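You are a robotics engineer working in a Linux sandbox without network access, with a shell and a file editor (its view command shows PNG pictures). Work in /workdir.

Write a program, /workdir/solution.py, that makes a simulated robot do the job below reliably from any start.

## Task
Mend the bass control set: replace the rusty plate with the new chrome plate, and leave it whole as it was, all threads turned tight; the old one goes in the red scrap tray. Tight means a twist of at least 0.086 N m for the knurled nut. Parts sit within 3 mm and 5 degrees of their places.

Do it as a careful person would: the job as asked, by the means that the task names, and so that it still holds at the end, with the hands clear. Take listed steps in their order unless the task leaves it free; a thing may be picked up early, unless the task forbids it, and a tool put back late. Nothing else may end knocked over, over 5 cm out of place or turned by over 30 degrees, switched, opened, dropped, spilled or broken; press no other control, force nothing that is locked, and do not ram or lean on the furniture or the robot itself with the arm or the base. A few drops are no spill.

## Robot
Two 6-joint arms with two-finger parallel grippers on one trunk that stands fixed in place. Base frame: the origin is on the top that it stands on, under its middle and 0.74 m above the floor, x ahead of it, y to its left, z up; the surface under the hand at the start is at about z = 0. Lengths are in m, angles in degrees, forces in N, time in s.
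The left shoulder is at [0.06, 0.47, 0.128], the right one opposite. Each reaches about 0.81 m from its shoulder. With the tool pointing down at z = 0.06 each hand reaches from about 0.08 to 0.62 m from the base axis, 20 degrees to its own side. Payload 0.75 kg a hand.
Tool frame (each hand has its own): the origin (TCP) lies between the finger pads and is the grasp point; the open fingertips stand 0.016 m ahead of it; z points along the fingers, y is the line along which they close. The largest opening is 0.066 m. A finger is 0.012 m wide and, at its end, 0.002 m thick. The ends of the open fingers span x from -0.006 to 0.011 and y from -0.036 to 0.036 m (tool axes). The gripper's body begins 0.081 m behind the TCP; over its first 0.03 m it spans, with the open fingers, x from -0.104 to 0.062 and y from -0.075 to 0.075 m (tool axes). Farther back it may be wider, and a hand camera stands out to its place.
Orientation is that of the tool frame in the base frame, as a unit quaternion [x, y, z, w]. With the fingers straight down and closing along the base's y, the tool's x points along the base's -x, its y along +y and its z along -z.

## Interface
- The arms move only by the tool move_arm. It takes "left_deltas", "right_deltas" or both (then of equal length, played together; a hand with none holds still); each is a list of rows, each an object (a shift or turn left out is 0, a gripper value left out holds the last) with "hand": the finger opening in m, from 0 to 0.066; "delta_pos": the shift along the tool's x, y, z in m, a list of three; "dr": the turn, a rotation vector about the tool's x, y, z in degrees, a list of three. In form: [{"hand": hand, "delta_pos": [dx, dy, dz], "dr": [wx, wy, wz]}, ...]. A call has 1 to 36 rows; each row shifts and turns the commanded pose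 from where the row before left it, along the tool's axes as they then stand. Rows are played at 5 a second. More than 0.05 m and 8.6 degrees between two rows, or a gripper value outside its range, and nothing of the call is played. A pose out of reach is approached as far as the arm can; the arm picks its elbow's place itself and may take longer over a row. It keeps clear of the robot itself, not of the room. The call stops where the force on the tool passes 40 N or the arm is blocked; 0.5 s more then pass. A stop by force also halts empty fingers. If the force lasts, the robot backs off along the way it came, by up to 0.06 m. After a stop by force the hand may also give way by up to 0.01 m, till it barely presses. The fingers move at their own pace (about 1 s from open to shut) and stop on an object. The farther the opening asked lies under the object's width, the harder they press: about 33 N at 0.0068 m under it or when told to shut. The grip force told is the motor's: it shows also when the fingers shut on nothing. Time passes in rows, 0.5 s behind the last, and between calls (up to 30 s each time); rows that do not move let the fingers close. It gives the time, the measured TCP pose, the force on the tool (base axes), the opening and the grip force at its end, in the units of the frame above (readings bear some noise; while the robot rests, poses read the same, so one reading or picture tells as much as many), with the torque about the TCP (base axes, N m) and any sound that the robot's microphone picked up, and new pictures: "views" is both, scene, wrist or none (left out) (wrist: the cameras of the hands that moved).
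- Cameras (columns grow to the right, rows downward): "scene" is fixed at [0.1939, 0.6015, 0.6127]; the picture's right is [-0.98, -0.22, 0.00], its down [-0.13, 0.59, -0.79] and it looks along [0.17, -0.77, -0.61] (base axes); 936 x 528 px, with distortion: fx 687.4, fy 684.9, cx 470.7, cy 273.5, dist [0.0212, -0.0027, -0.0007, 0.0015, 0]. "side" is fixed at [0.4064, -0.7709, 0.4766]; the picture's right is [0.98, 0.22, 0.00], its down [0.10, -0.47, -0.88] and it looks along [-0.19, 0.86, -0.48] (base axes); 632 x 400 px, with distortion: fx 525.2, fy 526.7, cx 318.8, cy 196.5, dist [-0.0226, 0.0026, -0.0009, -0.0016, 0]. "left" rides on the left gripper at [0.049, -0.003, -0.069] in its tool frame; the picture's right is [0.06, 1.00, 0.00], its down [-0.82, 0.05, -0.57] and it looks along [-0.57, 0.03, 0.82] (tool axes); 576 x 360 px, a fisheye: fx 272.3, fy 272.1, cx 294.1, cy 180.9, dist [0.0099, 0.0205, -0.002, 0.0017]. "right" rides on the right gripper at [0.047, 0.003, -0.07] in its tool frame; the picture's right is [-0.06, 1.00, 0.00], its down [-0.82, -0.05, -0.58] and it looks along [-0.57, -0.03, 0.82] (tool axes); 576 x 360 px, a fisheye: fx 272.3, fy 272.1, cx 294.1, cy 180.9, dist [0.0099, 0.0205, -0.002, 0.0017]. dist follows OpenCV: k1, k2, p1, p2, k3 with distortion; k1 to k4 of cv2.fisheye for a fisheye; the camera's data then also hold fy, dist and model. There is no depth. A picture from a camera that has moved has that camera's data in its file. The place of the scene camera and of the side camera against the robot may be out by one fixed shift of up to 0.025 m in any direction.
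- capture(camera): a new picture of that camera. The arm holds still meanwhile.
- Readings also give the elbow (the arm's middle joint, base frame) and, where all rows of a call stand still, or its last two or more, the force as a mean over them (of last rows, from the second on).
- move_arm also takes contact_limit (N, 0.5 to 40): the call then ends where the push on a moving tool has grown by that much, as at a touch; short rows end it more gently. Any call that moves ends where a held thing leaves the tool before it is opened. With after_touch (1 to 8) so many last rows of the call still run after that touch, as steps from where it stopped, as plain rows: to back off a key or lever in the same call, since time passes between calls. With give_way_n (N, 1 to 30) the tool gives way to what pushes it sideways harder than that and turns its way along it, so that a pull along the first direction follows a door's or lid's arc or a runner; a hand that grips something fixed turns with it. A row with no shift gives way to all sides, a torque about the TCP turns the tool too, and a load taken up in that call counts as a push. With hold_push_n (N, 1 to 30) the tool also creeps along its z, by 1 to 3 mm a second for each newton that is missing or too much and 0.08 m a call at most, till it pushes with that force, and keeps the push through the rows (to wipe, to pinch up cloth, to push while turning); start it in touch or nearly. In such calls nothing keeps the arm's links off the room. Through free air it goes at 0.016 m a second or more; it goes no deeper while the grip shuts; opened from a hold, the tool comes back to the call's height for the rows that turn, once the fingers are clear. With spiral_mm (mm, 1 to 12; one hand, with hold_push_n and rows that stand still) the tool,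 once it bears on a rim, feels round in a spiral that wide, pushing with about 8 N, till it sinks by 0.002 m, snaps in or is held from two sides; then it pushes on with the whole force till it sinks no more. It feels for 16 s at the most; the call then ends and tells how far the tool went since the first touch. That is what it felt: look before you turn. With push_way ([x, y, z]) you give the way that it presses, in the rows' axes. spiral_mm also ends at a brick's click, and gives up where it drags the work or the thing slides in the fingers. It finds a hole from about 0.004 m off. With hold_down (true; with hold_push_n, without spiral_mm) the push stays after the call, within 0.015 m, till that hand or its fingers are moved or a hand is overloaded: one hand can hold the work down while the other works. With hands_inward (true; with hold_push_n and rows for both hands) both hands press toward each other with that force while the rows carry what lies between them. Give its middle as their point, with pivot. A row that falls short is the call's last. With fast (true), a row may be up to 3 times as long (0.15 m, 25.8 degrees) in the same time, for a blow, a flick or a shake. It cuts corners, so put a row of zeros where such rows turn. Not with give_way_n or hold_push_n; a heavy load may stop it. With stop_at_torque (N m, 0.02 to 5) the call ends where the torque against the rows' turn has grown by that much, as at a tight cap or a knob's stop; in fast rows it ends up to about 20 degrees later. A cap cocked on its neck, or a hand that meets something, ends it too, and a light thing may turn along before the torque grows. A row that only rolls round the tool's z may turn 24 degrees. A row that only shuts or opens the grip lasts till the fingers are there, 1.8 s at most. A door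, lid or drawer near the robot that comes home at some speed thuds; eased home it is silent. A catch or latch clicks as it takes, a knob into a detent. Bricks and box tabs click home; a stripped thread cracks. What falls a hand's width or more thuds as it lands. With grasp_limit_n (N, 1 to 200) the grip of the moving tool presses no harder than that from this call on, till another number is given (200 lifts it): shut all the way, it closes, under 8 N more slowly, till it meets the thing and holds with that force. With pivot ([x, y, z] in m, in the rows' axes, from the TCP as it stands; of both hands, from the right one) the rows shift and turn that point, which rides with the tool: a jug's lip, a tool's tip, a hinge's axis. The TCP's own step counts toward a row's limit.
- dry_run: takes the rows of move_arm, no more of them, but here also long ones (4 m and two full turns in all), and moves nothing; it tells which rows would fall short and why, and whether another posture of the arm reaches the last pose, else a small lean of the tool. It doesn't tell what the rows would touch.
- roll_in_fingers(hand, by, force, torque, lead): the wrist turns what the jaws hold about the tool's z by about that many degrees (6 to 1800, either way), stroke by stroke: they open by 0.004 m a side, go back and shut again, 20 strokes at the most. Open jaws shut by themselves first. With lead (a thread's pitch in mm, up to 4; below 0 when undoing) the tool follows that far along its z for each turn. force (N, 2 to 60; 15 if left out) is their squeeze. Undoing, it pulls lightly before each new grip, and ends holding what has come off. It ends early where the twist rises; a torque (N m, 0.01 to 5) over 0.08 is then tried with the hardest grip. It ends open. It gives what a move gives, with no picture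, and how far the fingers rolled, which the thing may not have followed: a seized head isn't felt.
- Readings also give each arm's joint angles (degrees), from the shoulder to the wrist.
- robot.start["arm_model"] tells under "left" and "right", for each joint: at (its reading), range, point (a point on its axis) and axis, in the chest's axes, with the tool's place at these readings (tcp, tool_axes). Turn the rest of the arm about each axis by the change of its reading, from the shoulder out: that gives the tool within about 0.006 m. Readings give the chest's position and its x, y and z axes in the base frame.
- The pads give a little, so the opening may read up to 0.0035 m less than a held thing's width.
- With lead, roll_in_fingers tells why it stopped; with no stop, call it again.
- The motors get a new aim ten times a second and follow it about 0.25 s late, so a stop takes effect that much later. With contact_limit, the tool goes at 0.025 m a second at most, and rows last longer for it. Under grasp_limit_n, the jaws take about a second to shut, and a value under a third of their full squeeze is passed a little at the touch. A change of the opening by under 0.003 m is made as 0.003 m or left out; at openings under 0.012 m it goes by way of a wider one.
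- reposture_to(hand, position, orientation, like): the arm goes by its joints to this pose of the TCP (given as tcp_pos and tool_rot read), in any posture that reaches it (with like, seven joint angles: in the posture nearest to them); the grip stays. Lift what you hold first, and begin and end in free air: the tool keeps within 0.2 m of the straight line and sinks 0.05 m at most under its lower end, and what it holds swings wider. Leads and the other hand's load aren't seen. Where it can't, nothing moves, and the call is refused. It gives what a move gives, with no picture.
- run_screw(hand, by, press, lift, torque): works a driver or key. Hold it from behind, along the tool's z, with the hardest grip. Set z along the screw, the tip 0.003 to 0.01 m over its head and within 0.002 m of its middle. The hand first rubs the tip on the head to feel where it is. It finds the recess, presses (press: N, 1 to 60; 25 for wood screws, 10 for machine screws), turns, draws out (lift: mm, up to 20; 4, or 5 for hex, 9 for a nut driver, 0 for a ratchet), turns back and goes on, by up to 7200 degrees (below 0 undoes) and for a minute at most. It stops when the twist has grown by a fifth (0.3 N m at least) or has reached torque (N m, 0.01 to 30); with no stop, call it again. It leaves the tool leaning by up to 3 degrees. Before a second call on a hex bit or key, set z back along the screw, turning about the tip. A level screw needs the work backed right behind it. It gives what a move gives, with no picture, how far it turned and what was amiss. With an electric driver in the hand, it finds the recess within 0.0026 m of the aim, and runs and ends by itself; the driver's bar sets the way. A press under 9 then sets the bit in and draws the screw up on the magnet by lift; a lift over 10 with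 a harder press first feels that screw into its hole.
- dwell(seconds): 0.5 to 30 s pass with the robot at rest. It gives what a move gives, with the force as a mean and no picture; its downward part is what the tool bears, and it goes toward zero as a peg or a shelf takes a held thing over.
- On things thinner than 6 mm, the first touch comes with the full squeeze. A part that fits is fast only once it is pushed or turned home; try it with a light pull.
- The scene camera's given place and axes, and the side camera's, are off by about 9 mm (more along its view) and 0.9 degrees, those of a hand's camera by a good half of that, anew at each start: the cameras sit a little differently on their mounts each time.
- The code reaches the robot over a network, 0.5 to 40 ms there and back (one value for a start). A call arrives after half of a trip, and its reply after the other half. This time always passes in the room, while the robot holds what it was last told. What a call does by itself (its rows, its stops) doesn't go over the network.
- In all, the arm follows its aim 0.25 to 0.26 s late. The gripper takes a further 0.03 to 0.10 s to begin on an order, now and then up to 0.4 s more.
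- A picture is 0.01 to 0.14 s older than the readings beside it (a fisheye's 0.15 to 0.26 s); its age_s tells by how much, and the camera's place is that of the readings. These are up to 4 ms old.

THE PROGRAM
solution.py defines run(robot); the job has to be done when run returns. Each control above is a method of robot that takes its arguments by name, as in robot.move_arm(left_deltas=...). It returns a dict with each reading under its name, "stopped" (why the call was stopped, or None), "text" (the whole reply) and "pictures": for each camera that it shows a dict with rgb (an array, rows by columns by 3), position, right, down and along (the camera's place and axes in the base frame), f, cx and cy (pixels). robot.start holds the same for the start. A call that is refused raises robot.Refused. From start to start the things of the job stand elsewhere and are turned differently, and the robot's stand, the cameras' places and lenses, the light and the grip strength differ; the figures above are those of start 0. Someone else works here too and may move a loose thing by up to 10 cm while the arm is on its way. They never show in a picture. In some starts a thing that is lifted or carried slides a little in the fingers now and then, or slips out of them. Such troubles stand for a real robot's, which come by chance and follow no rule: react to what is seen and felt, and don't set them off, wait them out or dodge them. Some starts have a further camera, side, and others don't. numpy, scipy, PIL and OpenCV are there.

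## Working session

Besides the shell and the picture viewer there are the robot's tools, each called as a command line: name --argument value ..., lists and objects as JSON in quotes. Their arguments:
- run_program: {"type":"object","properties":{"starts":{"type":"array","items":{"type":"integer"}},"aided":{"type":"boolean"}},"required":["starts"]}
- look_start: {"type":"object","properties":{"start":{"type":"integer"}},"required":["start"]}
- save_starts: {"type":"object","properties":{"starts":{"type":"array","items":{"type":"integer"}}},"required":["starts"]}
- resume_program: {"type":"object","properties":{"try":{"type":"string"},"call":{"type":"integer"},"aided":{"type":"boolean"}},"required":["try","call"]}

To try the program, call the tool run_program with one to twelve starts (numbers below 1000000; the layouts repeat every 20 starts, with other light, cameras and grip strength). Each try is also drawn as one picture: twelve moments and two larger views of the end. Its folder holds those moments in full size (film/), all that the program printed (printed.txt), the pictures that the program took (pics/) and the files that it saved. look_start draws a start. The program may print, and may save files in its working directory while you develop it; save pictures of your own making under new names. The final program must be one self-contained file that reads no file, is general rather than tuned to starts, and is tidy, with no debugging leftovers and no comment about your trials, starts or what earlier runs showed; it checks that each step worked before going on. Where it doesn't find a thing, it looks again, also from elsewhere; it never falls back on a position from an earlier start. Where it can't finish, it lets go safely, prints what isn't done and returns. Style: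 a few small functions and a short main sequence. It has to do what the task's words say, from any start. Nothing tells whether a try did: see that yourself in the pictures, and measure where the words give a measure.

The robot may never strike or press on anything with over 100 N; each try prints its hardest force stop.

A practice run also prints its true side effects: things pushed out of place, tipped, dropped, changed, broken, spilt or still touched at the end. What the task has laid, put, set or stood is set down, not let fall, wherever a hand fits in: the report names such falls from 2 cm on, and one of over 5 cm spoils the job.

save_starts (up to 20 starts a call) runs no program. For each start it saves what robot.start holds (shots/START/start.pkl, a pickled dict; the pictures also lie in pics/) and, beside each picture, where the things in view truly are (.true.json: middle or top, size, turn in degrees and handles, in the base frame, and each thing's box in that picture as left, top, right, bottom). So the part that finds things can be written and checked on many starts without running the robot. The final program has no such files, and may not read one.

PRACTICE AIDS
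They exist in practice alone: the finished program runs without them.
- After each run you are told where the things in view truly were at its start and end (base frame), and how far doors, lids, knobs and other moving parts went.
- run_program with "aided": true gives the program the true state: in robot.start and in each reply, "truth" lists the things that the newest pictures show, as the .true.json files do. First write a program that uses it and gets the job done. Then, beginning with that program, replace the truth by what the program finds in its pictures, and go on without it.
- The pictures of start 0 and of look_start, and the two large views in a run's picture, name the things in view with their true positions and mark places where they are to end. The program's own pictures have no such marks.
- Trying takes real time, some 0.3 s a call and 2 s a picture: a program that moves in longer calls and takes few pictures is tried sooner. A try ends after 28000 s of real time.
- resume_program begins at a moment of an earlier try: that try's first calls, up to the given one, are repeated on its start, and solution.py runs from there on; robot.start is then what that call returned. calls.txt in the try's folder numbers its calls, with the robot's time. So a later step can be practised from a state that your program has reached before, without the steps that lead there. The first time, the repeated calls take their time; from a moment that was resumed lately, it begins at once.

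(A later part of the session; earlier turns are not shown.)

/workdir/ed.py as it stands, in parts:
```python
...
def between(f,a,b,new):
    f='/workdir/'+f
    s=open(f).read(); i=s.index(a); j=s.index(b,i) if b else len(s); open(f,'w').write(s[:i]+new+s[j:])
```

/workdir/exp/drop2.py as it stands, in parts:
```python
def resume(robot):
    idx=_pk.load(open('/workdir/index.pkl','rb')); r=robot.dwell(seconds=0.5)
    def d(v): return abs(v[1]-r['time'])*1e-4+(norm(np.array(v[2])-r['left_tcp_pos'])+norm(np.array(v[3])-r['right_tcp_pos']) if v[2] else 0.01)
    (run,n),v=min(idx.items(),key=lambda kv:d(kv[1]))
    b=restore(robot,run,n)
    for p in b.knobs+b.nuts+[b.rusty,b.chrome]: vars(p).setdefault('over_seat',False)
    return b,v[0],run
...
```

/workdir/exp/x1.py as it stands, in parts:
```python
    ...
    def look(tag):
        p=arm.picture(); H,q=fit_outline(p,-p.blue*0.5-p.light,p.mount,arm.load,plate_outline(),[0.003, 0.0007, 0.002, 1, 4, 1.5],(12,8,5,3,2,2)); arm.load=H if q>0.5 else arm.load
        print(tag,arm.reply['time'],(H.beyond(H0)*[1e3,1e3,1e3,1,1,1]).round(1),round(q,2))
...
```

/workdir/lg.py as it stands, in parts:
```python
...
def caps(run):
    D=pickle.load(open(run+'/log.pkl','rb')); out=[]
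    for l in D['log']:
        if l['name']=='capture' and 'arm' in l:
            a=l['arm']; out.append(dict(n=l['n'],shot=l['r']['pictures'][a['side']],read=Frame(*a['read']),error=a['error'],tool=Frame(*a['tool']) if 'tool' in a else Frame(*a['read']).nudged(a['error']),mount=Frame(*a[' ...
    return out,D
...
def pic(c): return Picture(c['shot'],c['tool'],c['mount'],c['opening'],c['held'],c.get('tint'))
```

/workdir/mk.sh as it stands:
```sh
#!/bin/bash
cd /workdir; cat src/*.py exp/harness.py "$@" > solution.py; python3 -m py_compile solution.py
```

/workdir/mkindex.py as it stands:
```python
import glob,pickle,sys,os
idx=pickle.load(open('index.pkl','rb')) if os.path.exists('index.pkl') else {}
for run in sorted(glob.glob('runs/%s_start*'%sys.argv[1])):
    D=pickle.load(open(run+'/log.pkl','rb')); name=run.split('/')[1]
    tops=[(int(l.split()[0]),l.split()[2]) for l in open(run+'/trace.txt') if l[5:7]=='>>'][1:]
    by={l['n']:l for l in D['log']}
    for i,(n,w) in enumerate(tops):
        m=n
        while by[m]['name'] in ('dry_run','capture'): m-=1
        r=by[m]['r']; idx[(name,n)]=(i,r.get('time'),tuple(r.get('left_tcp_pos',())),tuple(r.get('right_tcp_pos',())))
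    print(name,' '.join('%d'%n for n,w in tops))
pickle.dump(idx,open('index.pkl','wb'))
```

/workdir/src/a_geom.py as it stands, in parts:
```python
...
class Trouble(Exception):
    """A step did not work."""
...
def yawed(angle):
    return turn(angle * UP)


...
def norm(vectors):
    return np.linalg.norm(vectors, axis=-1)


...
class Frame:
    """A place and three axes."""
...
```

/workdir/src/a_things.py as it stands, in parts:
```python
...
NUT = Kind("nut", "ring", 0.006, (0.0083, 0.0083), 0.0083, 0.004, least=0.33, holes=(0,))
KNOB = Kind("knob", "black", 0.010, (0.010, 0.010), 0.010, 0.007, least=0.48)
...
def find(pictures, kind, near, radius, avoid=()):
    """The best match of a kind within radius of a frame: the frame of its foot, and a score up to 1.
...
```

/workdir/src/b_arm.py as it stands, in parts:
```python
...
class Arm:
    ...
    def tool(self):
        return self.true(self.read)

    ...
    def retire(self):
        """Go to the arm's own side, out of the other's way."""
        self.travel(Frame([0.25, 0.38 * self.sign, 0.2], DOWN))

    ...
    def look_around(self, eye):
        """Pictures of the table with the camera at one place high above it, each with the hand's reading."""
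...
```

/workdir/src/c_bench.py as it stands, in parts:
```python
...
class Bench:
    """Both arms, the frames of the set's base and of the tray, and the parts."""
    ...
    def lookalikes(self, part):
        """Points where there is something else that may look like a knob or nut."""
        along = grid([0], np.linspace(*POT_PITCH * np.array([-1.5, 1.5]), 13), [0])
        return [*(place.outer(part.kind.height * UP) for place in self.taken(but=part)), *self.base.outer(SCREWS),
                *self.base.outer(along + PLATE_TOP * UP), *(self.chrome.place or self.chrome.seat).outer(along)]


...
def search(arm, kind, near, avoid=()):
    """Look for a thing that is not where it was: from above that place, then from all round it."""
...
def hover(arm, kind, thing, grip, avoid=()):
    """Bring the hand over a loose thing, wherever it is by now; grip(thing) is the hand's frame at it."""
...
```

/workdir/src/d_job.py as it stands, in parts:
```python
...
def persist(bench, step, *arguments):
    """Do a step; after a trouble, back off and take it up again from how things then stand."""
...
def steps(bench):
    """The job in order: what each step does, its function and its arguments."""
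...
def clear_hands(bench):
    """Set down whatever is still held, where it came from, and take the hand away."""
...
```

View /workdir/pics/m1.png

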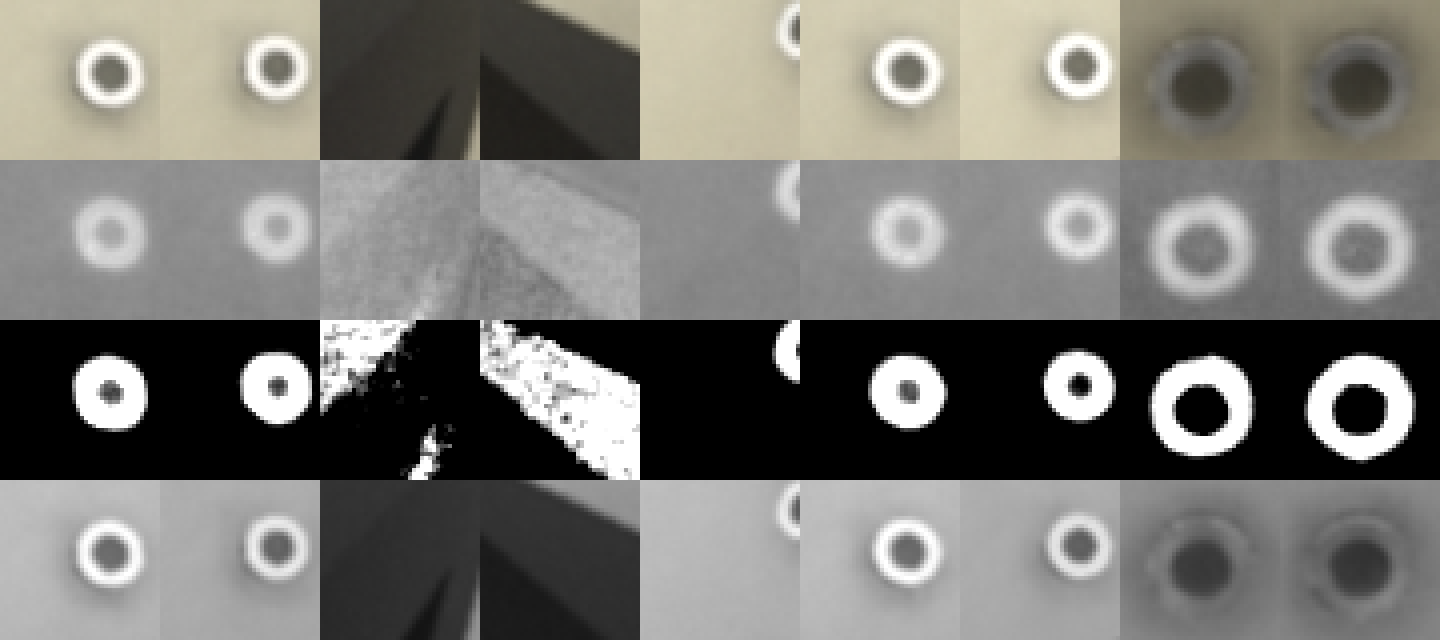

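```bash
cd /workdir && cat ed.py; awk '$1>=340 && $1<=520' runs/070_start115/trace.txt | cut -c1-200 | head -70
```

```text
def sub(f,a,b,n=1):
    f='/workdir/'+f
    s=open(f).read(); assert s.count(a)>=1,(f,a); assert n==0 or s.count(a)==n,(f,a,s.count(a)); open(f,'w').write(s.replace(a,b))
def between(f,a,b,new):
    f='/workdir/'+f
    s=open(f).read(); i=s.index(a); j=s.index(b,i) if b else len(s); open(f,'w').write(s[:i]+new+s[j:])
 347     glide True miss [ 0.3  0.4 -0.4 -1.  -0.9  0.1] l tip [365.  114.9  40.6] F [ 0. -1.  4.] w 25.8
 351     glide False miss [ 0.6  0.2  8.1 -1.  -1.   0.2] l tip [365.4 114.7  37.1] F [ 1. -3.  8.] w 25.9
 351     touch 1.1
 362     glide True miss [-0.   0.4 -0.3 -0.8 -0.6 -0.2] l tip [364.6 114.9  37.9] F [-1. -1.  3.] w 25.8
 370     grasp True l tip [363.7 114.   37.3] F [-2.  1. -0.] w 15.5
 371     roll -270 tz -0.19 j 131 l tip [364.9 114.5  38. ] F [ 4. -5.  4.] w 15.4
 375     grasp True l tip [365.7 113.8  36.1] F [ 10. -11.  -0.] w 15.5
 376     roll -270 tz -0.17 j 132 l tip [364.8 111.9  37.4] F [  9. -11.   0.] w 14.7
 380     grasp True l tip [364.7 114.1  36.4] F [ 7. -8.  0.] w 14.7
 381     roll -270 tz -0.12 j 133 l tip [365.1 114.1  37.2] F [ 8. -7.  0.] w 14.7
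 385     grasp True l tip [364.5 114.2  37.1] F [ 8. -8. -0.] w 14.7
 386     roll -270 tz -0.15 j 132 l tip [365.  114.1  38.1] F [ 5. -6. -0.] w 14.7
 390     grasp True l tip [362.8 114.4  37.8] F [ 4. -4.  0.] w 14.7
 391     roll -270 tz -0.11 j 133 l tip [365.1 115.7  38.7] F [ 9. -9. -0.] w 14.7
 395     grasp True l tip [364.  114.   39.6] F [ 6. -7.  0.] w 14.7
 396     roll -270 tz -0.16 j 132 l tip [364.9 114.6  40.4] F [ 9. -8.  1.] w 14.7
 400     grasp True l tip [364.1 114.   39.2] F [ 7. -8. -0.] w 14.7
 401     roll -270 tz -0.13 j 132 l tip [364.9 114.9  40.1] F [ 7. -8. -0.] w 14.7
 405     grasp True l tip [363.9 114.   38.6] F [  9. -10.  -0.] w 15.4
 406     roll -270 tz -0.13 j 132 l tip [364.8 113.3  39.7] F [ 8. -8.  1.] w 14.7
 410     grasp True l tip [363.5 114.   39.6] F [ 8. -8. -0.] w 15.7
 411     [move_arm] stopped in row 6 (left hand): the held thing left the tool; the commanded pose is now the measured one
 411     roll -270 tz 0.09 j -7 l tip [357.6 110.2  46.8] F [ 0. -0.  1.] w 0.0
 415     grasp False l tip [360.9 114.5  46.5] F [ 0. -2.  8.] w 5.8
 415     !! undo_nut Trouble('the nut is not between the fingers')
 415 >> back_off
 429   glide True miss [-0.4  0.6 -0.4  0.1  0.2 -0.1] l tip [362.9 112.1  67.2] F [-2.  0. -6.] w 15.7
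 430 >> carry nut114.8
 430   >> undo_nut nut114.8
 431     >> approach
 435       fit_base [31 23 32] d [ 0.1 -0.   0.9  0.1 -0.2  0. ]
 435       correct l [-0.5  0.1 -1.1  2.2 -1.9  0.1  0.7]
 450     glide True miss [-0.4  0.1  0.  -0.5 -0.9 -0.1] l tip [364.4 114.7  41.1] F [ 2. -2.  3.] w 25.8
 454     glide False miss [ 0.1 -0.3  7.8 -0.4 -0.9  0. ] l tip [364.9 114.4  36.9] F [ 2. -2.  8.] w 25.9
 454     touch 0.8
 465     glide True miss [ 0.1 -0.4  0.5 -0.4 -0.6  0. ] l tip [364.8 114.3  38.7] F [ 1. -3.  3.] w 25.8
 473     grasp True l tip [364.3 114.1  38. ] F [ 2. -4. -0.] w 14.7
 474     roll -270 tz -0.23 j 131 l tip [367.4 115.   40.8] F [ 7. -6.  5.] w 14.7
 481     glide True miss [-2.1  1.5 -0.8  0.5  0.6  0.7] l tip [365.2 116.6  44. ] F [-3.  3. -4.] w 14.7
 487     glide True miss [-0.1 -0.1  0.6  0.3  0.4  0. ] l tip [365.  116.6  52.6] F [ 2. -1. -6.] w 14.7
 490     glide True miss [-0.3  0.2  0.8  0.1  0.1  0. ] l tip [364.7 116.8  59.4] F [-0.  1. -6.] w 14.7
 490   >> park nut114.8
 518     glide True miss [ 0.6  0.5 -0.2 -0.5 -0.4  0. ] l tip [296.1 157.5   4.6] F [ 1. -2.  3.] w 14.7
```

```bash
cd /workdir && python3 - <<'E'
from ed import *
between('src/c_bench.py','def search(arm','def hover(','''def search(arm, kind, near, avoid=()):
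    """Look for a thing that is not where it was: from above that place, then from all round it.

    Failing a good match, a weak one near that place is worth a closer look.
    """
    found = []
    for x, y, radius in ((0, 0, 0.14), (-0.06, 0.1, 0.3), (-0.06, -0.1, 0.3), (0, 0.2 * arm.sign, 0.45)):
        eye = np.r_[np.clip(near.position[0] + x, 0.2, 0.3), near.position[1] + y, 0.27]
        found.append(find([picture for picture, _ in arm.look_around(eye)], kind, near, radius, avoid))
        if found[-1][1] > kind.least:
            return found[-1][0]
    if found[0][1] > kind.least / 2:
        return found[0][0]
    raise Trouble(f"the {kind.name} was not found")


''')
E
python3 mkindex.py 070 | grep 105; cat > exp/go.py <<'E'

def main(robot):
    bench,i,run=resume(robot); print(run,i)
    persist(bench,*steps(bench)[8][1:]); clear_hands(bench)
E
./mk.sh exp/drop2.py exp/go.py
```

```text
070_start105 66 152 237 333 484 643 792 882 1013 1044 1062 1128 1143 1209 1224 1290 1304 1579 1830 2080 2193 2320
```

resume_program --try "070_start105" --call 1062

```text
start 105: the program ran to its end; ended at 1386 s after 297 calls; force stops 0; side effects: none; picture: runs/071_start105/film.png
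truly, at the start (base frame, m): chrome plate middle [0.319, 0.135, 0.019], turned -33.0 degrees; knurled nut middle [0.266, 0.012, 0.039], turned -90.0 degrees; dome knob middle [0.266, 0.012, 0.053], turned -90.0 degrees; knurled nut middle [0.266, -0.04, 0.039], turned -90.0 degrees; dome knob middle [0.266, -0.04, 0.053], turned -90.0 degrees; knurled nut middle [0.266, -0.092, 0.039], turned -90.0 degrees; dome knob middle [0.266, -0.092, 0.053], turned -90.0 degrees; rusty plate middle [0.266, -0.04, 0.035], turned -90.0 degrees; red scrap tray top [0.227, -0.277, 0.004], turned -87.0 degrees; plate rest middle [0.319, 0.135, 0.009], turned -123.0 degrees; leaflet middle [0.529, -0.047, 0.133], turned -86.0 degrees; scrap tray middle [0.227, -0.277, 0.014], turned -87.0 degrees; keeper bar middle [0.306, -0.48, 0.018], turned -90.0 degrees; keeper bar middle [0.251, -0.48, 0.018], turned -90.0 degrees; ribbed board middle [0.251, -0.48, 0.007], turned -90.0 degrees; ferrite bar middle [0.196, -0.48, 0.018], turned -90.0 degrees
truly, at the end (base frame, m): chrome plate middle [0.266, -0.039, 0.035], turned -90.0 degrees; knurled nut middle [0.266, 0.012, 0.039], turned 136.0 degrees; dome knob middle [0.191, 0.043, 0.009], turned -89.0 degrees; knurled nut middle [0.193, -0.136, 0.003], turned -23.0 degrees; dome knob middle [0.194, -0.039, 0.009], turned -90.0 degrees; knurled nut middle [0.262, -0.17, 0.003], turned -23.0 degrees; dome knob middle [0.196, -0.091, 0.009], turned -90.0 degrees; rusty plate middle [0.226, -0.276, 0.005], turned -177.0 degrees; red scrap tray top [0.227, -0.276, 0.004], turned -87.0 degrees; keeper bar middle [0.251, -0.48, 0.018], turned -90.0 degrees; ferrite bar middle [0.196, -0.48, 0.018], turned -90.0 degrees; keeper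 bar middle [0.306, -0.48, 0.018], turned -90.0 degrees; scrap tray middle [0.227, -0.276, 0.014], turned -87.0 degrees; ribbed board middle [0.251, -0.48, 0.007], turned -90.0 degrees; plate rest middle [0.318, 0.135, 0.009], turned -123.0 degrees; pickup base middle [0.191, -0.66, 0.023], turned -90.0 degrees
070_start105 10
calls 1358 real 131
```

```bash
cd /workdir && cat > t_far.py <<'E'
exec(open('lg.py').read())
import re,os
res=[]
for run in sorted(glob.glob('runs/05[3-9]_start*')+glob.glob('runs/06[0-4]_start*')+glob.glob('runs/070_start*')):
    if not os.path.exists(run+'/trace.txt'): continue
    T=open(run+'/trace.txt').read().split('\n')
    F=[(int(l.split()[0]),l) for l in T if re.search(r'find (nut|knob) r(140|300|450)',l)]
    if not F: continue
    C,D=caps(run); out=[]
    for n,l in F[:4]:
        cs=[c for c in C if c['n']<=n][-4:]
        ks=[k for k in D['states'] if k<=n]
        if not ks: continue
        st=D['states'][max(ks)]['bench']; P=[pic(c) for c in cs]; eye=(P[-1].tool@P[-1].mount).position
        for key,kind in (('nuts',NUT),('knobs',KNOB)):
            for q in st[key]:
                pl=q[1]['place']
                if pl is None: continue
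                f=Frame(*pl[1:]); d=norm((f.position-eye)[:2])
                if d>0.15: continue
                s=find(P,kind,f,0.025)[1]
                out.append('%s%d:%.2f'%(kind.name[0],d*100,s)); res.append((kind.name,d,s))
    print(run[5:],' '.join(out), '|',' '.join(re.sub(r'.*find (\w+) (r\d+).* s (\S+)',r'\1\2=\3',l) for n,l in F[:4]))
E
python3 t_far.py 2>&1 | cut -c1-250
```

```text
054_start3 k0:-0.50 k4:0.85 k10:0.90 | knobr140=0.94
059_start80 n0:-0.47 k4:0.90 k9:0.94 k14:0.79 | nutr140=0.90
059_start84 k0:-0.50 | knobr140=0.89
059_start87 k0:-0.50 | knobr140=0.93
060_start82 n0:-0.47 k4:0.94 k4:0.95 | nutr140=0.71
064_start102 k0:-0.50 | knobr140=0.89
064_start92 n8:0.66 n0:-0.50 k4:0.96 k4:0.99 k8:0.95 | nutr140=0.88
064_start93 n11:0.20 n0:-0.28 k8:0.74 k4:0.81 k5:0.95 | nutr140=0.66
064_start98 n12:0.61 n0:-0.48 k9:0.85 k4:0.77 | nutr140=0.80
070_start105 n0:-0.36 k9:0.75 n12:-0.50 n14:0.20 n11:-0.50 k9:0.77 k4:0.67 k3:0.68 | nutr140=0.25 nutr300=0.16 nutr300=0.29 nutr450=0.31
070_start106 k0:-0.50 k5:0.91 k10:0.93 | knobr140=0.89
070_start115 k0:-0.50 | knobr140=0.86
```

```bash
cd /workdir && cat > exp/far.py <<'E'

def main(robot):
    bench=Bench(robot); persist(bench,survey); S=steps(bench)
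    k=int(bench.chrome.place.position[0]*1e4)%3
    persist(bench,*S[k][1:]); persist(bench,*S[5-k][1:])
    nut=bench.nuts[k]; arm=bench.arm; rec=[]
    for j,a in enumerate(np.arange(0,360,36)):
        off=yawed(a)@[0.1 if j%2==0 else 0.06,0,0]; near=Frame(nut.place.position+off,nut.place.axes)
        eye=np.r_[np.clip(near.position[0],0.2,0.3),near.position[1],0.27]
        P=[p for p,_ in arm.look_around(eye)]; av=bench.lookalikes(nut)
        f,s=find(P,NUT,near,0.14,av); ok=norm(f.position-nut.place.position)<0.025
        print('%.2f%s'%(s,'' if ok else 'X'),end=' ')
        rec.append((robot.n,near.position,nut.place.position,bench.knobs[k].place.position,av))
    _pk.dump(rec,open('far.pkl','wb')); arm.retire()
E
./mk.sh exp/far.py
```

```text
(no output)
```

run_program --starts '[200,201,202,203,204,205,206,207,211,213,216,217]' --aided true

```text
start 200: the program ran to its end; ended at 508 s after 461 calls; force stops 0; side effects: none; picture: runs/072_start200/film.png
truly, at the start (base frame, m): chrome plate middle [0.268, 0.137, 0.019], turned -23.0 degrees; knurled nut middle [0.366, 0.012, 0.039], turned -90.0 degrees; dome knob middle [0.366, 0.012, 0.053], turned -90.0 degrees; knurled nut middle [0.366, -0.04, 0.039], turned -90.0 degrees; dome knob middle [0.366, -0.04, 0.053], turned -90.0 degrees; knurled nut middle [0.366, -0.092, 0.039], turned -90.0 degrees; dome knob middle [0.366, -0.092, 0.053], turned -90.0 degrees; rusty plate middle [0.366, -0.04, 0.035], turned -90.0 degrees; red scrap tray top [0.318, -0.256, 0.004], turned -88.0 degrees; plate rest middle [0.268, 0.137, 0.009], turned -113.0 degrees; scrap tray middle [0.318, -0.256, 0.014], turned -88.0 degrees; leaflet middle [0.608, 0.036, 0.133], turned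 -94.0 degrees; ferrite bar middle [0.296, -0.48, 0.018], turned -90.0 degrees; keeper bar middle [0.351, -0.48, 0.018], turned -90.0 degrees; ribbed board middle [0.351, -0.48, 0.007], turned -90.0 degrees; keeper bar middle [0.406, -0.48, 0.018], turned -90.0 degrees
truly, at the end (base frame, m): chrome plate middle [0.268, 0.137, 0.019], turned -23.0 degrees; knurled nut middle [0.366, 0.012, 0.039], turned -90.0 degrees; dome knob middle [0.366, 0.012, 0.053], turned -90.0 degrees; knurled nut middle [0.366, -0.04, 0.039], turned -90.0 degrees; dome knob middle [0.366, -0.04, 0.053], turned -90.0 degrees; knurled nut middle [0.296, -0.043, 0.003], turned -23.0 degrees; dome knob middle [0.297, -0.09, 0.009], turned -89.0 degrees; rusty plate middle [0.366, -0.04, 0.035], turned -90.0 degrees; red scrap tray top [0.318, -0.256, 0.004], turned -88.0 degrees; ferrite bar middle [0.296, -0.48, 0.018], turned -90.0 degrees; keeper bar middle [0.351, -0.48, 0.018], turned -90.0 degrees; scrap tray middle [0.318, -0.256, 0.014], turned -88.0 degrees; ribbed board middle [0.351, -0.48, 0.007], turned -90.0 degrees; keeper bar middle [0.406, -0.48, 0.018], turned -90.0 degrees; plate rest middle [0.268, 0.137, 0.009], turned -113.0 degrees; pickup base middle [0.291, -0.66, 0.023], turned -90.0 degrees
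0.42 0.62 0.72 0.72 0.79 0.86 0.77 0.55 0.74 0.47 calls 461 real 1081

start 201: the program ran to its end; ended at 514 s after 462 calls; force stops 0; side effects: none; picture: runs/072_start201/film.png
truly, at the start (base frame, m): chrome plate middle [0.405, 0.202, 0.019], turned 32.0 degrees; knurled nut middle [0.316, 0.062, 0.039], turned -90.0 degrees; dome knob middle [0.316, 0.062, 0.053], turned -90.0 degrees; knurled nut middle [0.316, 0.01, 0.039], turned -90.0 degrees; dome knob middle [0.316, 0.01, 0.053], turned -90.0 degrees; knurled nut middle [0.316, -0.042, 0.039], turned -90.0 degrees; dome knob middle [0.316, -0.042, 0.053], turned -90.0 degrees; rusty plate middle [0.316, 0.01, 0.035], turned -90.0 degrees; red scrap tray top [0.223, -0.042, 0.004], turned 5.0 degrees; leaflet middle [0.492, -0.111, 0.133], turned -82.0 degrees; plate rest middle [0.405, 0.202, 0.009], turned -58.0 degrees; scrap tray middle [0.223, -0.042, 0.014], turned 5.0 degrees; keeper bar middle [0.356, -0.43, 0.018], turned -90.0 degrees; keeper bar middle [0.301, -0.43, 0.018], turned -90.0 degrees; ribbed board middle [0.301, -0.43, 0.007], turned -90.0 degrees; ferrite bar middle [0.246, -0.43, 0.018], turned -90.0 degrees
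truly, at the end (base frame, m): chrome plate middle [0.405, 0.202, 0.019], turned 32.0 degrees; knurled nut middle [0.316, 0.062, 0.039], turned -90.0 degrees; dome knob middle [0.316, 0.062, 0.053], turned -90.0 degrees; knurled nut middle [0.311, 0.139, 0.003], turned 111.0 degrees; dome knob middle [0.244, 0.096, 0.009], turned -91.0 degrees; knurled nut middle [0.316, -0.042, 0.039], turned -90.0 degrees; dome knob middle [0.316, -0.042, 0.053], turned -90.0 degrees; rusty plate middle [0.316, 0.01, 0.035], turned -90.0 degrees; red scrap tray top [0.223, -0.043, 0.004], turned 5.0 degrees; ferrite bar middle [0.246, -0.43, 0.018], turned -90.0 degrees; keeper bar middle [0.301, -0.43, 0.018], turned -90.0 degrees; ribbed board middle [0.301, -0.43, 0.007], turned -90.0 degrees; keeper bar middle [0.356, -0.43, 0.018], turned -90.0 degrees; pickup base middle [0.241, -0.61, 0.023], turned -90.0 degrees; plate rest middle [0.405, 0.202, 0.009], turned -58.0 degrees; pickup shell middle [0.361, -0.61, 0.011], turned -90.0 degrees
0.80 0.50 0.59 0.50 0.79 0.89 0.61 0.69 0.78 0.81 calls 462 real 1075

start 202: the program ran to its end; ended at 512 s after 479 calls; force stops 0; side effects: none; picture: runs/072_start202/film.png
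truly, at the start (base frame, m): chrome plate middle [0.242, 0.136, 0.019], turned -10.0 degrees; knurled nut middle [0.366, 0.112, 0.039], turned -90.0 degrees; dome knob middle [0.366, 0.112, 0.053], turned -90.0 degrees; knurled nut middle [0.366, 0.06, 0.039], turned -90.0 degrees; dome knob middle [0.366, 0.06, 0.053], turned -90.0 degrees; knurled nut middle [0.366, 0.008, 0.039], turned -90.0 degrees; dome knob middle [0.366, 0.008, 0.053], turned -90.0 degrees; rusty plate middle [0.366, 0.06, 0.035], turned -90.0 degrees; red scrap tray top [0.34, -0.152, 0.004], turned -96.0 degrees; scrap tray middle [0.34, -0.152, 0.014], turned -96.0 degrees; plate rest middle [0.242, 0.136, 0.009], turned -100.0 degrees; leaflet middle [0.588, 0.034, 0.133], turned -89.0 degrees; keeper bar middle [0.351, -0.38, 0.018], turned -90.0 degrees; ferrite bar middle [0.296, -0.38, 0.018], turned -90.0 degrees; keeper bar middle [0.406, -0.38, 0.018], turned -90.0 degrees; ribbed board middle [0.351, -0.38, 0.007], turned -90.0 degrees
truly, at the end (base frame, m): chrome plate middle [0.242, 0.136, 0.019], turned -10.0 degrees; knurled nut middle [0.366, 0.112, 0.039], turned -90.0 degrees; dome knob middle [0.366, 0.112, 0.053], turned -90.0 degrees; knurled nut middle [0.3, 0.006, 0.003], turned 113.0 degrees; dome knob middle [0.302, 0.054, 0.009], turned -89.0 degrees; knurled nut middle [0.366, 0.008, 0.039], turned -90.0 degrees; dome knob middle [0.366, 0.008, 0.053], turned -90.0 degrees; rusty plate middle [0.366, 0.06, 0.035], turned -90.0 degrees; red scrap tray top [0.34, -0.152, 0.004], turned -96.0 degrees; ferrite bar middle [0.296, -0.38, 0.018], turned -90.0 degrees; keeper bar middle [0.351, -0.38, 0.018], turned -90.0 degrees; ribbed board middle [0.351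, -0.38, 0.007], turned -90.0 degrees; keeper bar middle [0.406, -0.38, 0.018], turned -90.0 degrees; pickup base middle [0.291, -0.56, 0.023], turned -90.0 degrees; pickup shell middle [0.411, -0.56, 0.011], turned -90.0 degrees; plate rest middle [0.242, 0.136, 0.009], turned -100.0 degrees
0.49 0.02X 0.26 0.25 0.71 0.73 0.81 0.72 0.72 0.72 calls 479 real 1078

start 203: the program ran to its end; ended at 510 s after 462 calls; force stops 0; side effects: none; picture: runs/072_start203/film.png
truly, at the start (base frame, m): chrome plate middle [0.34, 0.235, 0.019], turned -22.0 degrees; knurled nut middle [0.316, 0.062, 0.039], turned -90.0 degrees; dome knob middle [0.316, 0.062, 0.053], turned -90.0 degrees; knurled nut middle [0.316, 0.01, 0.039], turned -90.0 degrees; dome knob middle [0.316, 0.01, 0.053], turned -90.0 degrees; knurled nut middle [0.316, -0.042, 0.039], turned -90.0 degrees; dome knob middle [0.316, -0.042, 0.053], turned -90.0 degrees; rusty plate middle [0.316, 0.01, 0.035], turned -90.0 degrees; red scrap tray top [0.361, -0.218, 0.004], turned -111.0 degrees; scrap tray middle [0.361, -0.218, 0.014], turned -111.0 degrees; plate rest middle [0.34, 0.235, 0.009], turned -112.0 degrees; leaflet middle [0.562, 0.09, 0.133], turned -93.0 degrees; keeper bar middle [0.301, -0.43, 0.018], turned -90.0 degrees; keeper bar middle [0.356, -0.43, 0.018], turned -90.0 degrees; ferrite bar middle [0.246, -0.43, 0.018], turned -90.0 degrees; ribbed board middle [0.301, -0.43, 0.007], turned -90.0 degrees
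truly, at the end (base frame, m): chrome plate middle [0.34, 0.235, 0.019], turned -22.0 degrees; knurled nut middle [0.316, 0.062, 0.039], turned -90.0 degrees; dome knob middle [0.316, 0.062, 0.053], turned -90.0 degrees; knurled nut middle [0.245, 0.052, 0.003], turned 112.0 degrees; dome knob middle [0.244, 0.009, 0.009], turned -91.0 degrees; knurled nut middle [0.316, -0.042, 0.039], turned -90.0 degrees; dome knob middle [0.316, -0.042, 0.053], turned -90.0 degrees; rusty plate middle [0.316, 0.01, 0.035], turned -90.0 degrees; red scrap tray top [0.361, -0.218, 0.004], turned -111.0 degrees; ferrite bar middle [0.246, -0.43, 0.018], turned -90.0 degrees; keeper bar middle [0.301, -0.43, 0.018], turned -90.0 degrees; ribbed board middle [0.301, -0.43, 0.007], turned -90.0 degrees; keeper bar middle [0.356, -0.43, 0.018], turned -90.0 degrees; plate rest middle [0.34, 0.235, 0.009], turned -112.0 degrees; scrap tray middle [0.361, -0.218, 0.014], turned -111.0 degrees; pickup base middle [0.241, -0.61, 0.023], turned -90.0 degrees
0.82 0.85 0.82 0.72 0.84 0.70 0.93 0.83 0.73 0.76 calls 462 real 1077

start 204: the program ran to its end; ended at 508 s after 466 calls; force stops 0; side effects: none; picture: runs/072_start204/film.png
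truly, at the start (base frame, m): chrome plate middle [0.296, 0.291, 0.019], turned -29.0 degrees; knurled nut middle [0.266, 0.112, 0.039], turned -90.0 degrees; dome knob middle [0.266, 0.112, 0.053], turned -90.0 degrees; knurled nut middle [0.266, 0.06, 0.039], turned -90.0 degrees; dome knob middle [0.266, 0.06, 0.053], turned -90.0 degrees; knurled nut middle [0.266, 0.008, 0.039], turned -90.0 degrees; dome knob middle [0.266, 0.008, 0.053], turned -90.0 degrees; rusty plate middle [0.266, 0.06, 0.035], turned -90.0 degrees; red scrap tray top [0.298, -0.105, 0.004], turned 82.0 degrees; scrap tray middle [0.298, -0.105, 0.014], turned 82.0 degrees; plate rest middle [0.296, 0.291, 0.009], turned -119.0 degrees; leaflet middle [0.549, 0.128, 0.133], turned -90.0 degrees; keeper bar middle [0.306, -0.38, 0.018], turned -90.0 degrees; keeper bar middle [0.251, -0.38, 0.018], turned -90.0 degrees; ribbed board middle [0.251, -0.38, 0.007], turned -90.0 degrees; ferrite bar middle [0.196, -0.38, 0.018], turned -90.0 degrees
truly, at the end (base frame, m): chrome plate middle [0.296, 0.291, 0.019], turned -29.0 degrees; knurled nut middle [0.266, 0.112, 0.039], turned -90.0 degrees; dome knob middle [0.266, 0.112, 0.053], turned -90.0 degrees; knurled nut middle [0.266, 0.06, 0.039], turned -90.0 degrees; dome knob middle [0.266, 0.06, 0.053], turned -90.0 degrees; knurled nut middle [0.193, 0.061, 0.003], turned 112.0 degrees; dome knob middle [0.195, 0.017, 0.009], turned -91.0 degrees; rusty plate middle [0.266, 0.06, 0.035], turned -90.0 degrees; red scrap tray top [0.298, -0.105, 0.004], turned 82.0 degrees; keeper bar middle [0.251, -0.38, 0.018], turned -90.0 degrees; ferrite bar middle [0.196, -0.38, 0.018], turned -90.0 degrees; keeper bar middle [0.306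, -0.38, 0.018], turned -90.0 degrees; ribbed board middle [0.251, -0.38, 0.007], turned -90.0 degrees; plate rest middle [0.296, 0.291, 0.009], turned -119.0 degrees; pickup base middle [0.191, -0.56, 0.023], turned -90.0 degrees; pickup shell middle [0.311, -0.56, 0.011], turned -90.0 degrees
0.88 0.87 0.88 0.74 0.69 0.83 0.88 0.87 0.73 0.89 calls 466 real 1080

start 205: the program ran to its end; ended at 494 s after 460 calls; force stops 0; side effects: none; picture: runs/072_start205/film.png
truly, at the start (base frame, m): chrome plate middle [0.319, 0.135, 0.019], turned -33.0 degrees; knurled nut middle [0.266, 0.012, 0.039], turned -90.0 degrees; dome knob middle [0.266, 0.012, 0.053], turned -90.0 degrees; knurled nut middle [0.266, -0.04, 0.039], turned -90.0 degrees; dome knob middle [0.266, -0.04, 0.053], turned -90.0 degrees; knurled nut middle [0.266, -0.092, 0.039], turned -90.0 degrees; dome knob middle [0.266, -0.092, 0.053], turned -90.0 degrees; rusty plate middle [0.266, -0.04, 0.035], turned -90.0 degrees; red scrap tray top [0.226, -0.277, 0.004], turned -87.0 degrees; plate rest middle [0.319, 0.135, 0.009], turned -123.0 degrees; scrap tray middle [0.226, -0.277, 0.014], turned -87.0 degrees; leaflet middle [0.529, -0.047, 0.133], turned -86.0 degrees; keeper bar middle [0.306, -0.48, 0.018], turned -90.0 degrees; keeper bar middle [0.251, -0.48, 0.018], turned -90.0 degrees; ribbed board middle [0.251, -0.48, 0.007], turned -90.0 degrees; ferrite bar middle [0.196, -0.48, 0.018], turned -90.0 degrees
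truly, at the end (base frame, m): chrome plate middle [0.319, 0.135, 0.019], turned -33.0 degrees; knurled nut middle [0.266, 0.012, 0.039], turned -90.0 degrees; dome knob middle [0.266, 0.012, 0.053], turned -90.0 degrees; knurled nut middle [0.19, -0.01, 0.003], turned -24.0 degrees; dome knob middle [0.195, -0.059, 0.009], turned -90.0 degrees; knurled nut middle [0.266, -0.092, 0.039], turned -90.0 degrees; dome knob middle [0.266, -0.092, 0.053], turned -90.0 degrees; rusty plate middle [0.266, -0.04, 0.035], turned -90.0 degrees; red scrap tray top [0.226, -0.277, 0.004], turned -87.0 degrees; keeper bar middle [0.251, -0.48, 0.018], turned -90.0 degrees; ferrite bar middle [0.196, -0.48, 0.018], turned -90.0 degrees; keeper bar middle [0.306, -0.48, 0.018], turned -90.0 degrees; scrap tray middle [0.226, -0.277, 0.014], turned -87.0 degrees; ribbed board middle [0.251, -0.48, 0.007], turned -90.0 degrees; plate rest middle [0.319, 0.135, 0.009], turned -123.0 degrees; pickup base middle [0.191, -0.66, 0.023], turned -90.0 degrees
0.77 0.71 0.48 0.34 0.51 0.37 0.54 0.41 0.68 0.62 calls 460 real 1081

start 206: the program ran to its end; ended at 506 s after 461 calls; force stops 0; side effects: none; picture: runs/072_start206/film.png
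truly, at the start (base frame, m): chrome plate middle [0.331, 0.147, 0.019], turned -19.0 degrees; knurled nut middle [0.316, 0.012, 0.039], turned -90.0 degrees; dome knob middle [0.316, 0.012, 0.053], turned -90.0 degrees; knurled nut middle [0.316, -0.04, 0.039], turned -90.0 degrees; dome knob middle [0.316, -0.04, 0.053], turned -90.0 degrees; knurled nut middle [0.316, -0.092, 0.039], turned -90.0 degrees; dome knob middle [0.316, -0.092, 0.053], turned -90.0 degrees; rusty plate middle [0.316, -0.04, 0.035], turned -90.0 degrees; red scrap tray top [0.292, -0.256, 0.004], turned -88.0 degrees; scrap tray middle [0.292, -0.256, 0.014], turned -88.0 degrees; plate rest middle [0.331, 0.147, 0.009], turned -109.0 degrees; leaflet middle [0.598, -0.103, 0.133], turned -91.0 degrees; keeper bar middle [0.356, -0.48, 0.018], turned -90.0 degrees; keeper bar middle [0.301, -0.48, 0.018], turned -90.0 degrees; ribbed board middle [0.301, -0.48, 0.007], turned -90.0 degrees; ferrite bar middle [0.246, -0.48, 0.018], turned -90.0 degrees
truly, at the end (base frame, m): chrome plate middle [0.331, 0.147, 0.019], turned -19.0 degrees; knurled nut middle [0.316, 0.012, 0.039], turned -90.0 degrees; dome knob middle [0.316, 0.012, 0.053], turned -90.0 degrees; knurled nut middle [0.316, -0.04, 0.039], turned -90.0 degrees; dome knob middle [0.316, -0.04, 0.053], turned -90.0 degrees; knurled nut middle [0.243, -0.137, 0.003], turned -23.0 degrees; dome knob middle [0.249, -0.09, 0.009], turned -90.0 degrees; rusty plate middle [0.316, -0.04, 0.035], turned -90.0 degrees; red scrap tray top [0.292, -0.256, 0.004], turned -88.0 degrees; ferrite bar middle [0.246, -0.48, 0.018], turned -90.0 degrees; keeper bar middle [0.301, -0.48, 0.018], turned -90.0 degrees; ribbed board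 middle [0.301, -0.48, 0.007], turned -90.0 degrees; keeper bar middle [0.356, -0.48, 0.018], turned -90.0 degrees; scrap tray middle [0.292, -0.256, 0.014], turned -88.0 degrees; plate rest middle [0.331, 0.147, 0.009], turned -109.0 degrees; pickup base middle [0.241, -0.66, 0.023], turned -90.0 degrees
0.27 0.30 0.45 0.17 0.25 0.71 0.08X -0.02 0.29 0.19 calls 461 real 1079

start 207: the program ran to its end; ended at 502 s after 458 calls; force stops 0; side effects: none; picture: runs/072_start207/film.png
truly, at the start (base frame, m): chrome plate middle [0.223, 0.254, 0.019], turned 7.0 degrees; knurled nut middle [0.266, 0.112, 0.039], turned -90.0 degrees; dome knob middle [0.266, 0.112, 0.053], turned -90.0 degrees; knurled nut middle [0.266, 0.06, 0.039], turned -90.0 degrees; dome knob middle [0.266, 0.06, 0.053], turned -90.0 degrees; knurled nut middle [0.266, 0.008, 0.039], turned -90.0 degrees; dome knob middle [0.266, 0.008, 0.053], turned -90.0 degrees; rusty plate middle [0.266, 0.06, 0.035], turned -90.0 degrees; red scrap tray top [0.156, -0.04, 0.004], turned -166.0 degrees; scrap tray middle [0.156, -0.04, 0.014], turned -166.0 degrees; leaflet middle [0.522, -0.044, 0.133], turned -97.0 degrees; plate rest middle [0.223, 0.254, 0.009], turned -83.0 degrees; keeper bar middle [0.306, -0.38, 0.018], turned -90.0 degrees; keeper bar middle [0.251, -0.38, 0.018], turned -90.0 degrees; ribbed board middle [0.251, -0.38, 0.007], turned -90.0 degrees; ferrite bar middle [0.196, -0.38, 0.018], turned -90.0 degrees
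truly, at the end (base frame, m): chrome plate middle [0.223, 0.254, 0.019], turned 7.0 degrees; knurled nut middle [0.266, 0.112, 0.039], turned -90.0 degrees; dome knob middle [0.266, 0.112, 0.053], turned -90.0 degrees; knurled nut middle [0.266, 0.06, 0.039], turned -90.0 degrees; dome knob middle [0.266, 0.06, 0.053], turned -90.0 degrees; knurled nut middle [0.194, 0.142, 0.003], turned 113.0 degrees; dome knob middle [0.194, 0.096, 0.009], turned -89.0 degrees; rusty plate middle [0.266, 0.06, 0.035], turned -90.0 degrees; red scrap tray top [0.156, -0.04, 0.004], turned -166.0 degrees; keeper bar middle [0.251, -0.38, 0.018], turned -90.0 degrees; ferrite bar middle [0.196, -0.38, 0.018], turned -90.0 degrees; keeper bar middle [0.306, -0.38, 0.018], turned -90.0 degrees; ribbed board middle [0.251, -0.38, 0.007], turned -90.0 degrees; plate rest middle [0.223, 0.254, 0.009], turned -83.0 degrees; pickup base middle [0.191, -0.56, 0.023], turned -90.0 degrees; pickup shell middle [0.311, -0.56, 0.011], turned -90.0 degrees
0.50 0.44 0.30 0.29 0.19 0.35 0.49 0.59 0.59 0.33 calls 458 real 1081

start 211: the program ran to its end; ended at 500 s after 465 calls; force stops 0; side effects: none; picture: runs/072_start211/film.png
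truly, at the start (base frame, m): chrome plate middle [0.228, 0.195, 0.019], turned 38.0 degrees; knurled nut middle [0.316, 0.062, 0.039], turned -90.0 degrees; dome knob middle [0.316, 0.062, 0.053], turned -90.0 degrees; knurled nut middle [0.316, 0.01, 0.039], turned -90.0 degrees; dome knob middle [0.316, 0.01, 0.053], turned -90.0 degrees; knurled nut middle [0.316, -0.042, 0.039], turned -90.0 degrees; dome knob middle [0.316, -0.042, 0.053], turned -90.0 degrees; rusty plate middle [0.316, 0.01, 0.035], turned -90.0 degrees; red scrap tray top [0.306, -0.162, 0.004], turned -81.0 degrees; scrap tray middle [0.306, -0.162, 0.014], turned -81.0 degrees; plate rest middle [0.228, 0.195, 0.009], turned -52.0 degrees; leaflet middle [0.542, 0.091, 0.133], turned -94.0 degrees; keeper bar middle [0.301, -0.43, 0.018], turned -90.0 degrees; ferrite bar middle [0.246, -0.43, 0.018], turned -90.0 degrees; keeper bar middle [0.356, -0.43, 0.018], turned -90.0 degrees; ribbed board middle [0.301, -0.43, 0.007], turned -90.0 degrees
truly, at the end (base frame, m): chrome plate middle [0.228, 0.195, 0.019], turned 38.0 degrees; knurled nut middle [0.316, 0.062, 0.039], turned -90.0 degrees; dome knob middle [0.316, 0.062, 0.053], turned -90.0 degrees; knurled nut middle [0.316, 0.01, 0.039], turned -90.0 degrees; dome knob middle [0.316, 0.01, 0.053], turned -90.0 degrees; knurled nut middle [0.242, 0.007, 0.003], turned -23.0 degrees; dome knob middle [0.244, -0.041, 0.009], turned -90.0 degrees; rusty plate middle [0.316, 0.01, 0.035], turned -90.0 degrees; red scrap tray top [0.306, -0.162, 0.004], turned -81.0 degrees; ferrite bar middle [0.246, -0.43, 0.018], turned -90.0 degrees; keeper bar middle [0.301, -0.43, 0.018], turned -90.0 degrees; ribbed board middle [0.301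, -0.43, 0.007], turned -90.0 degrees; keeper bar middle [0.356, -0.43, 0.018], turned -90.0 degrees; plate rest middle [0.228, 0.195, 0.009], turned -52.0 degrees; pickup base middle [0.241, -0.61, 0.023], turned -90.0 degrees; scrap tray middle [0.306, -0.162, 0.014], turned -81.0 degrees
0.52 0.21 0.29 0.47 0.75 0.73 0.46 0.22 0.64 0.54 calls 465 real 1087

start 213: the program ran to its end; ended at 561 s after 516 calls; force stops 0; side effects: none; picture: runs/072_start213/film.png
truly, at the start (base frame, m): chrome plate middle [0.414, 0.293, 0.019], turned 24.0 degrees; knurled nut middle [0.366, 0.112, 0.039], turned -90.0 degrees; dome knob middle [0.366, 0.112, 0.053], turned -90.0 degrees; knurled nut middle [0.366, 0.06, 0.039], turned -90.0 degrees; dome knob middle [0.366, 0.06, 0.053], turned -90.0 degrees; knurled nut middle [0.366, 0.008, 0.039], turned -90.0 degrees; dome knob middle [0.366, 0.008, 0.053], turned -90.0 degrees; rusty plate middle [0.366, 0.06, 0.035], turned -90.0 degrees; red scrap tray top [0.369, -0.138, 0.004], turned -58.0 degrees; scrap tray middle [0.369, -0.138, 0.014], turned -58.0 degrees; plate rest middle [0.414, 0.293, 0.009], turned -66.0 degrees; leaflet middle [0.632, 0.099, 0.133], turned -91.0 degrees; keeper bar middle [0.351, -0.38, 0.018], turned -90.0 degrees; ferrite bar middle [0.296, -0.38, 0.018], turned -90.0 degrees; keeper bar middle [0.406, -0.38, 0.018], turned -90.0 degrees; ribbed board middle [0.351, -0.38, 0.007], turned -90.0 degrees
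truly, at the end (base frame, m): chrome plate middle [0.414, 0.293, 0.019], turned 24.0 degrees; knurled nut middle [0.292, 0.155, 0.003], turned -33.0 degrees; dome knob middle [0.294, 0.11, 0.009], turned -90.0 degrees; knurled nut middle [0.366, 0.06, 0.039], turned -90.0 degrees; dome knob middle [0.366, 0.06, 0.053], turned -90.0 degrees; knurled nut middle [0.366, 0.008, 0.039], turned -90.0 degrees; dome knob middle [0.366, 0.008, 0.053], turned -90.0 degrees; rusty plate middle [0.366, 0.06, 0.035], turned -90.0 degrees; red scrap tray top [0.369, -0.138, 0.004], turned -58.0 degrees; ferrite bar middle [0.296, -0.38, 0.018], turned -90.0 degrees; keeper bar middle [0.351, -0.38, 0.018], turned -90.0 degrees; ribbed board middle [0.351, -0.38, 0.007], turned -90.0 degrees; keeper bar middle [0.406, -0.38, 0.018], turned -90.0 degrees; pickup base middle [0.291, -0.56, 0.023], turned -90.0 degrees; plate rest middle [0.414, 0.293, 0.009], turned -66.0 degrees; pickup shell middle [0.411, -0.56, 0.011], turned -90.0 degrees
0.05 0.03X 0.08 0.07 0.67 0.73 0.45 0.59 0.67 0.23 calls 516 real 1097

start 216: the program ran to its end; ended at 502 s after 466 calls; force stops 0; side effects: none; picture: runs/072_start216/film.png
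truly, at the start (base frame, m): chrome plate middle [0.289, 0.198, 0.019], turned 20.0 degrees; knurled nut middle [0.316, 0.012, 0.039], turned -90.0 degrees; dome knob middle [0.316, 0.012, 0.053], turned -90.0 degrees; knurled nut middle [0.316, -0.04, 0.039], turned -90.0 degrees; dome knob middle [0.316, -0.04, 0.053], turned -90.0 degrees; knurled nut middle [0.316, -0.092, 0.039], turned -90.0 degrees; dome knob middle [0.316, -0.092, 0.053], turned -90.0 degrees; rusty plate middle [0.316, -0.04, 0.035], turned -90.0 degrees; red scrap tray top [0.338, -0.219, 0.004], turned -105.0 degrees; scrap tray middle [0.338, -0.219, 0.014], turned -105.0 degrees; plate rest middle [0.289, 0.198, 0.009], turned -70.0 degrees; leaflet middle [0.589, 0.067, 0.133], turned -91.0 degrees; keeper bar middle [0.301, -0.48, 0.018], turned -90.0 degrees; keeper bar middle [0.356, -0.48, 0.018], turned -90.0 degrees; ferrite bar middle [0.246, -0.48, 0.018], turned -90.0 degrees; ribbed board middle [0.301, -0.48, 0.007], turned -90.0 degrees
truly, at the end (base frame, m): chrome plate middle [0.289, 0.198, 0.019], turned 20.0 degrees; knurled nut middle [0.314, 0.094, 0.003], turned 113.0 degrees; dome knob middle [0.24, 0.01, 0.009], turned -89.0 degrees; knurled nut middle [0.316, -0.04, 0.039], turned -90.0 degrees; dome knob middle [0.316, -0.04, 0.053], turned -90.0 degrees; knurled nut middle [0.316, -0.092, 0.039], turned -90.0 degrees; dome knob middle [0.316, -0.092, 0.053], turned -90.0 degrees; rusty plate middle [0.316, -0.04, 0.035], turned -90.0 degrees; red scrap tray top [0.338, -0.219, 0.004], turned -105.0 degrees; ferrite bar middle [0.246, -0.48, 0.018], turned -90.0 degrees; keeper bar middle [0.301, -0.48, 0.018], turned -90.0 degrees; ribbed board middle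 [0.301, -0.48, 0.007], turned -90.0 degrees; keeper bar middle [0.356, -0.48, 0.018], turned -90.0 degrees; scrap tray middle [0.338, -0.219, 0.014], turned -105.0 degrees; plate rest middle [0.289, 0.198, 0.009], turned -70.0 degrees; pickup base middle [0.241, -0.66, 0.023], turned -90.0 degrees
0.88 0.80 0.84 0.83 0.91 0.78 0.87 0.90 0.85 0.87 calls 466 real 1090

start 217: the program ran to its end; ended at 493 s after 456 calls; force stops 0; side effects: none; picture: runs/072_start217/film.png
truly, at the start (base frame, m): chrome plate middle [0.331, 0.159, 0.019], turned 0.0 degrees; knurled nut middle [0.316, 0.062, 0.039], turned -90.0 degrees; dome knob middle [0.316, 0.062, 0.053], turned -90.0 degrees; knurled nut middle [0.316, 0.01, 0.039], turned -90.0 degrees; dome knob middle [0.316, 0.01, 0.053], turned -90.0 degrees; knurled nut middle [0.316, -0.042, 0.039], turned -90.0 degrees; dome knob middle [0.316, -0.042, 0.053], turned -90.0 degrees; rusty plate middle [0.316, 0.01, 0.035], turned -90.0 degrees; red scrap tray top [0.227, -0.177, 0.004], turned -105.0 degrees; scrap tray middle [0.227, -0.177, 0.014], turned -105.0 degrees; plate rest middle [0.331, 0.159, 0.009], turned -90.0 degrees; leaflet middle [0.581, -0.087, 0.133], turned -95.0 degrees; keeper bar middle [0.301, -0.43, 0.018], turned -90.0 degrees; keeper bar middle [0.356, -0.43, 0.018], turned -90.0 degrees; ferrite bar middle [0.246, -0.43, 0.018], turned -90.0 degrees; ribbed board middle [0.301, -0.43, 0.007], turned -90.0 degrees
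truly, at the end (base frame, m): chrome plate middle [0.331, 0.159, 0.019], turned 0.0 degrees; knurled nut middle [0.247, 0.014, 0.003], turned 112.0 degrees; dome knob middle [0.249, 0.062, 0.009], turned -90.0 degrees; knurled nut middle [0.316, 0.01, 0.039], turned -90.0 degrees; dome knob middle [0.316, 0.01, 0.053], turned -90.0 degrees; knurled nut middle [0.316, -0.042, 0.039], turned -90.0 degrees; dome knob middle [0.316, -0.042, 0.053], turned -90.0 degrees; rusty plate middle [0.316, 0.01, 0.035], turned -90.0 degrees; red scrap tray top [0.227, -0.177, 0.004], turned -105.0 degrees; ferrite bar middle [0.246, -0.43, 0.018], turned -90.0 degrees; keeper bar middle [0.301, -0.43, 0.018], turned -90.0 degrees; ribbed board middle [0.301, -0.43, 0.007], turned -90.0 degrees; keeper bar middle [0.356, -0.43, 0.018], turned -90.0 degrees; scrap tray middle [0.227, -0.177, 0.014], turned -105.0 degrees; pickup base middle [0.241, -0.61, 0.023], turned -90.0 degrees; plate rest middle [0.331, 0.159, 0.009], turned -90.0 degrees
0.68 0.71 0.52 0.53 0.67 0.81 0.71 0.62 0.57 0.52 calls 456 real 1077
```

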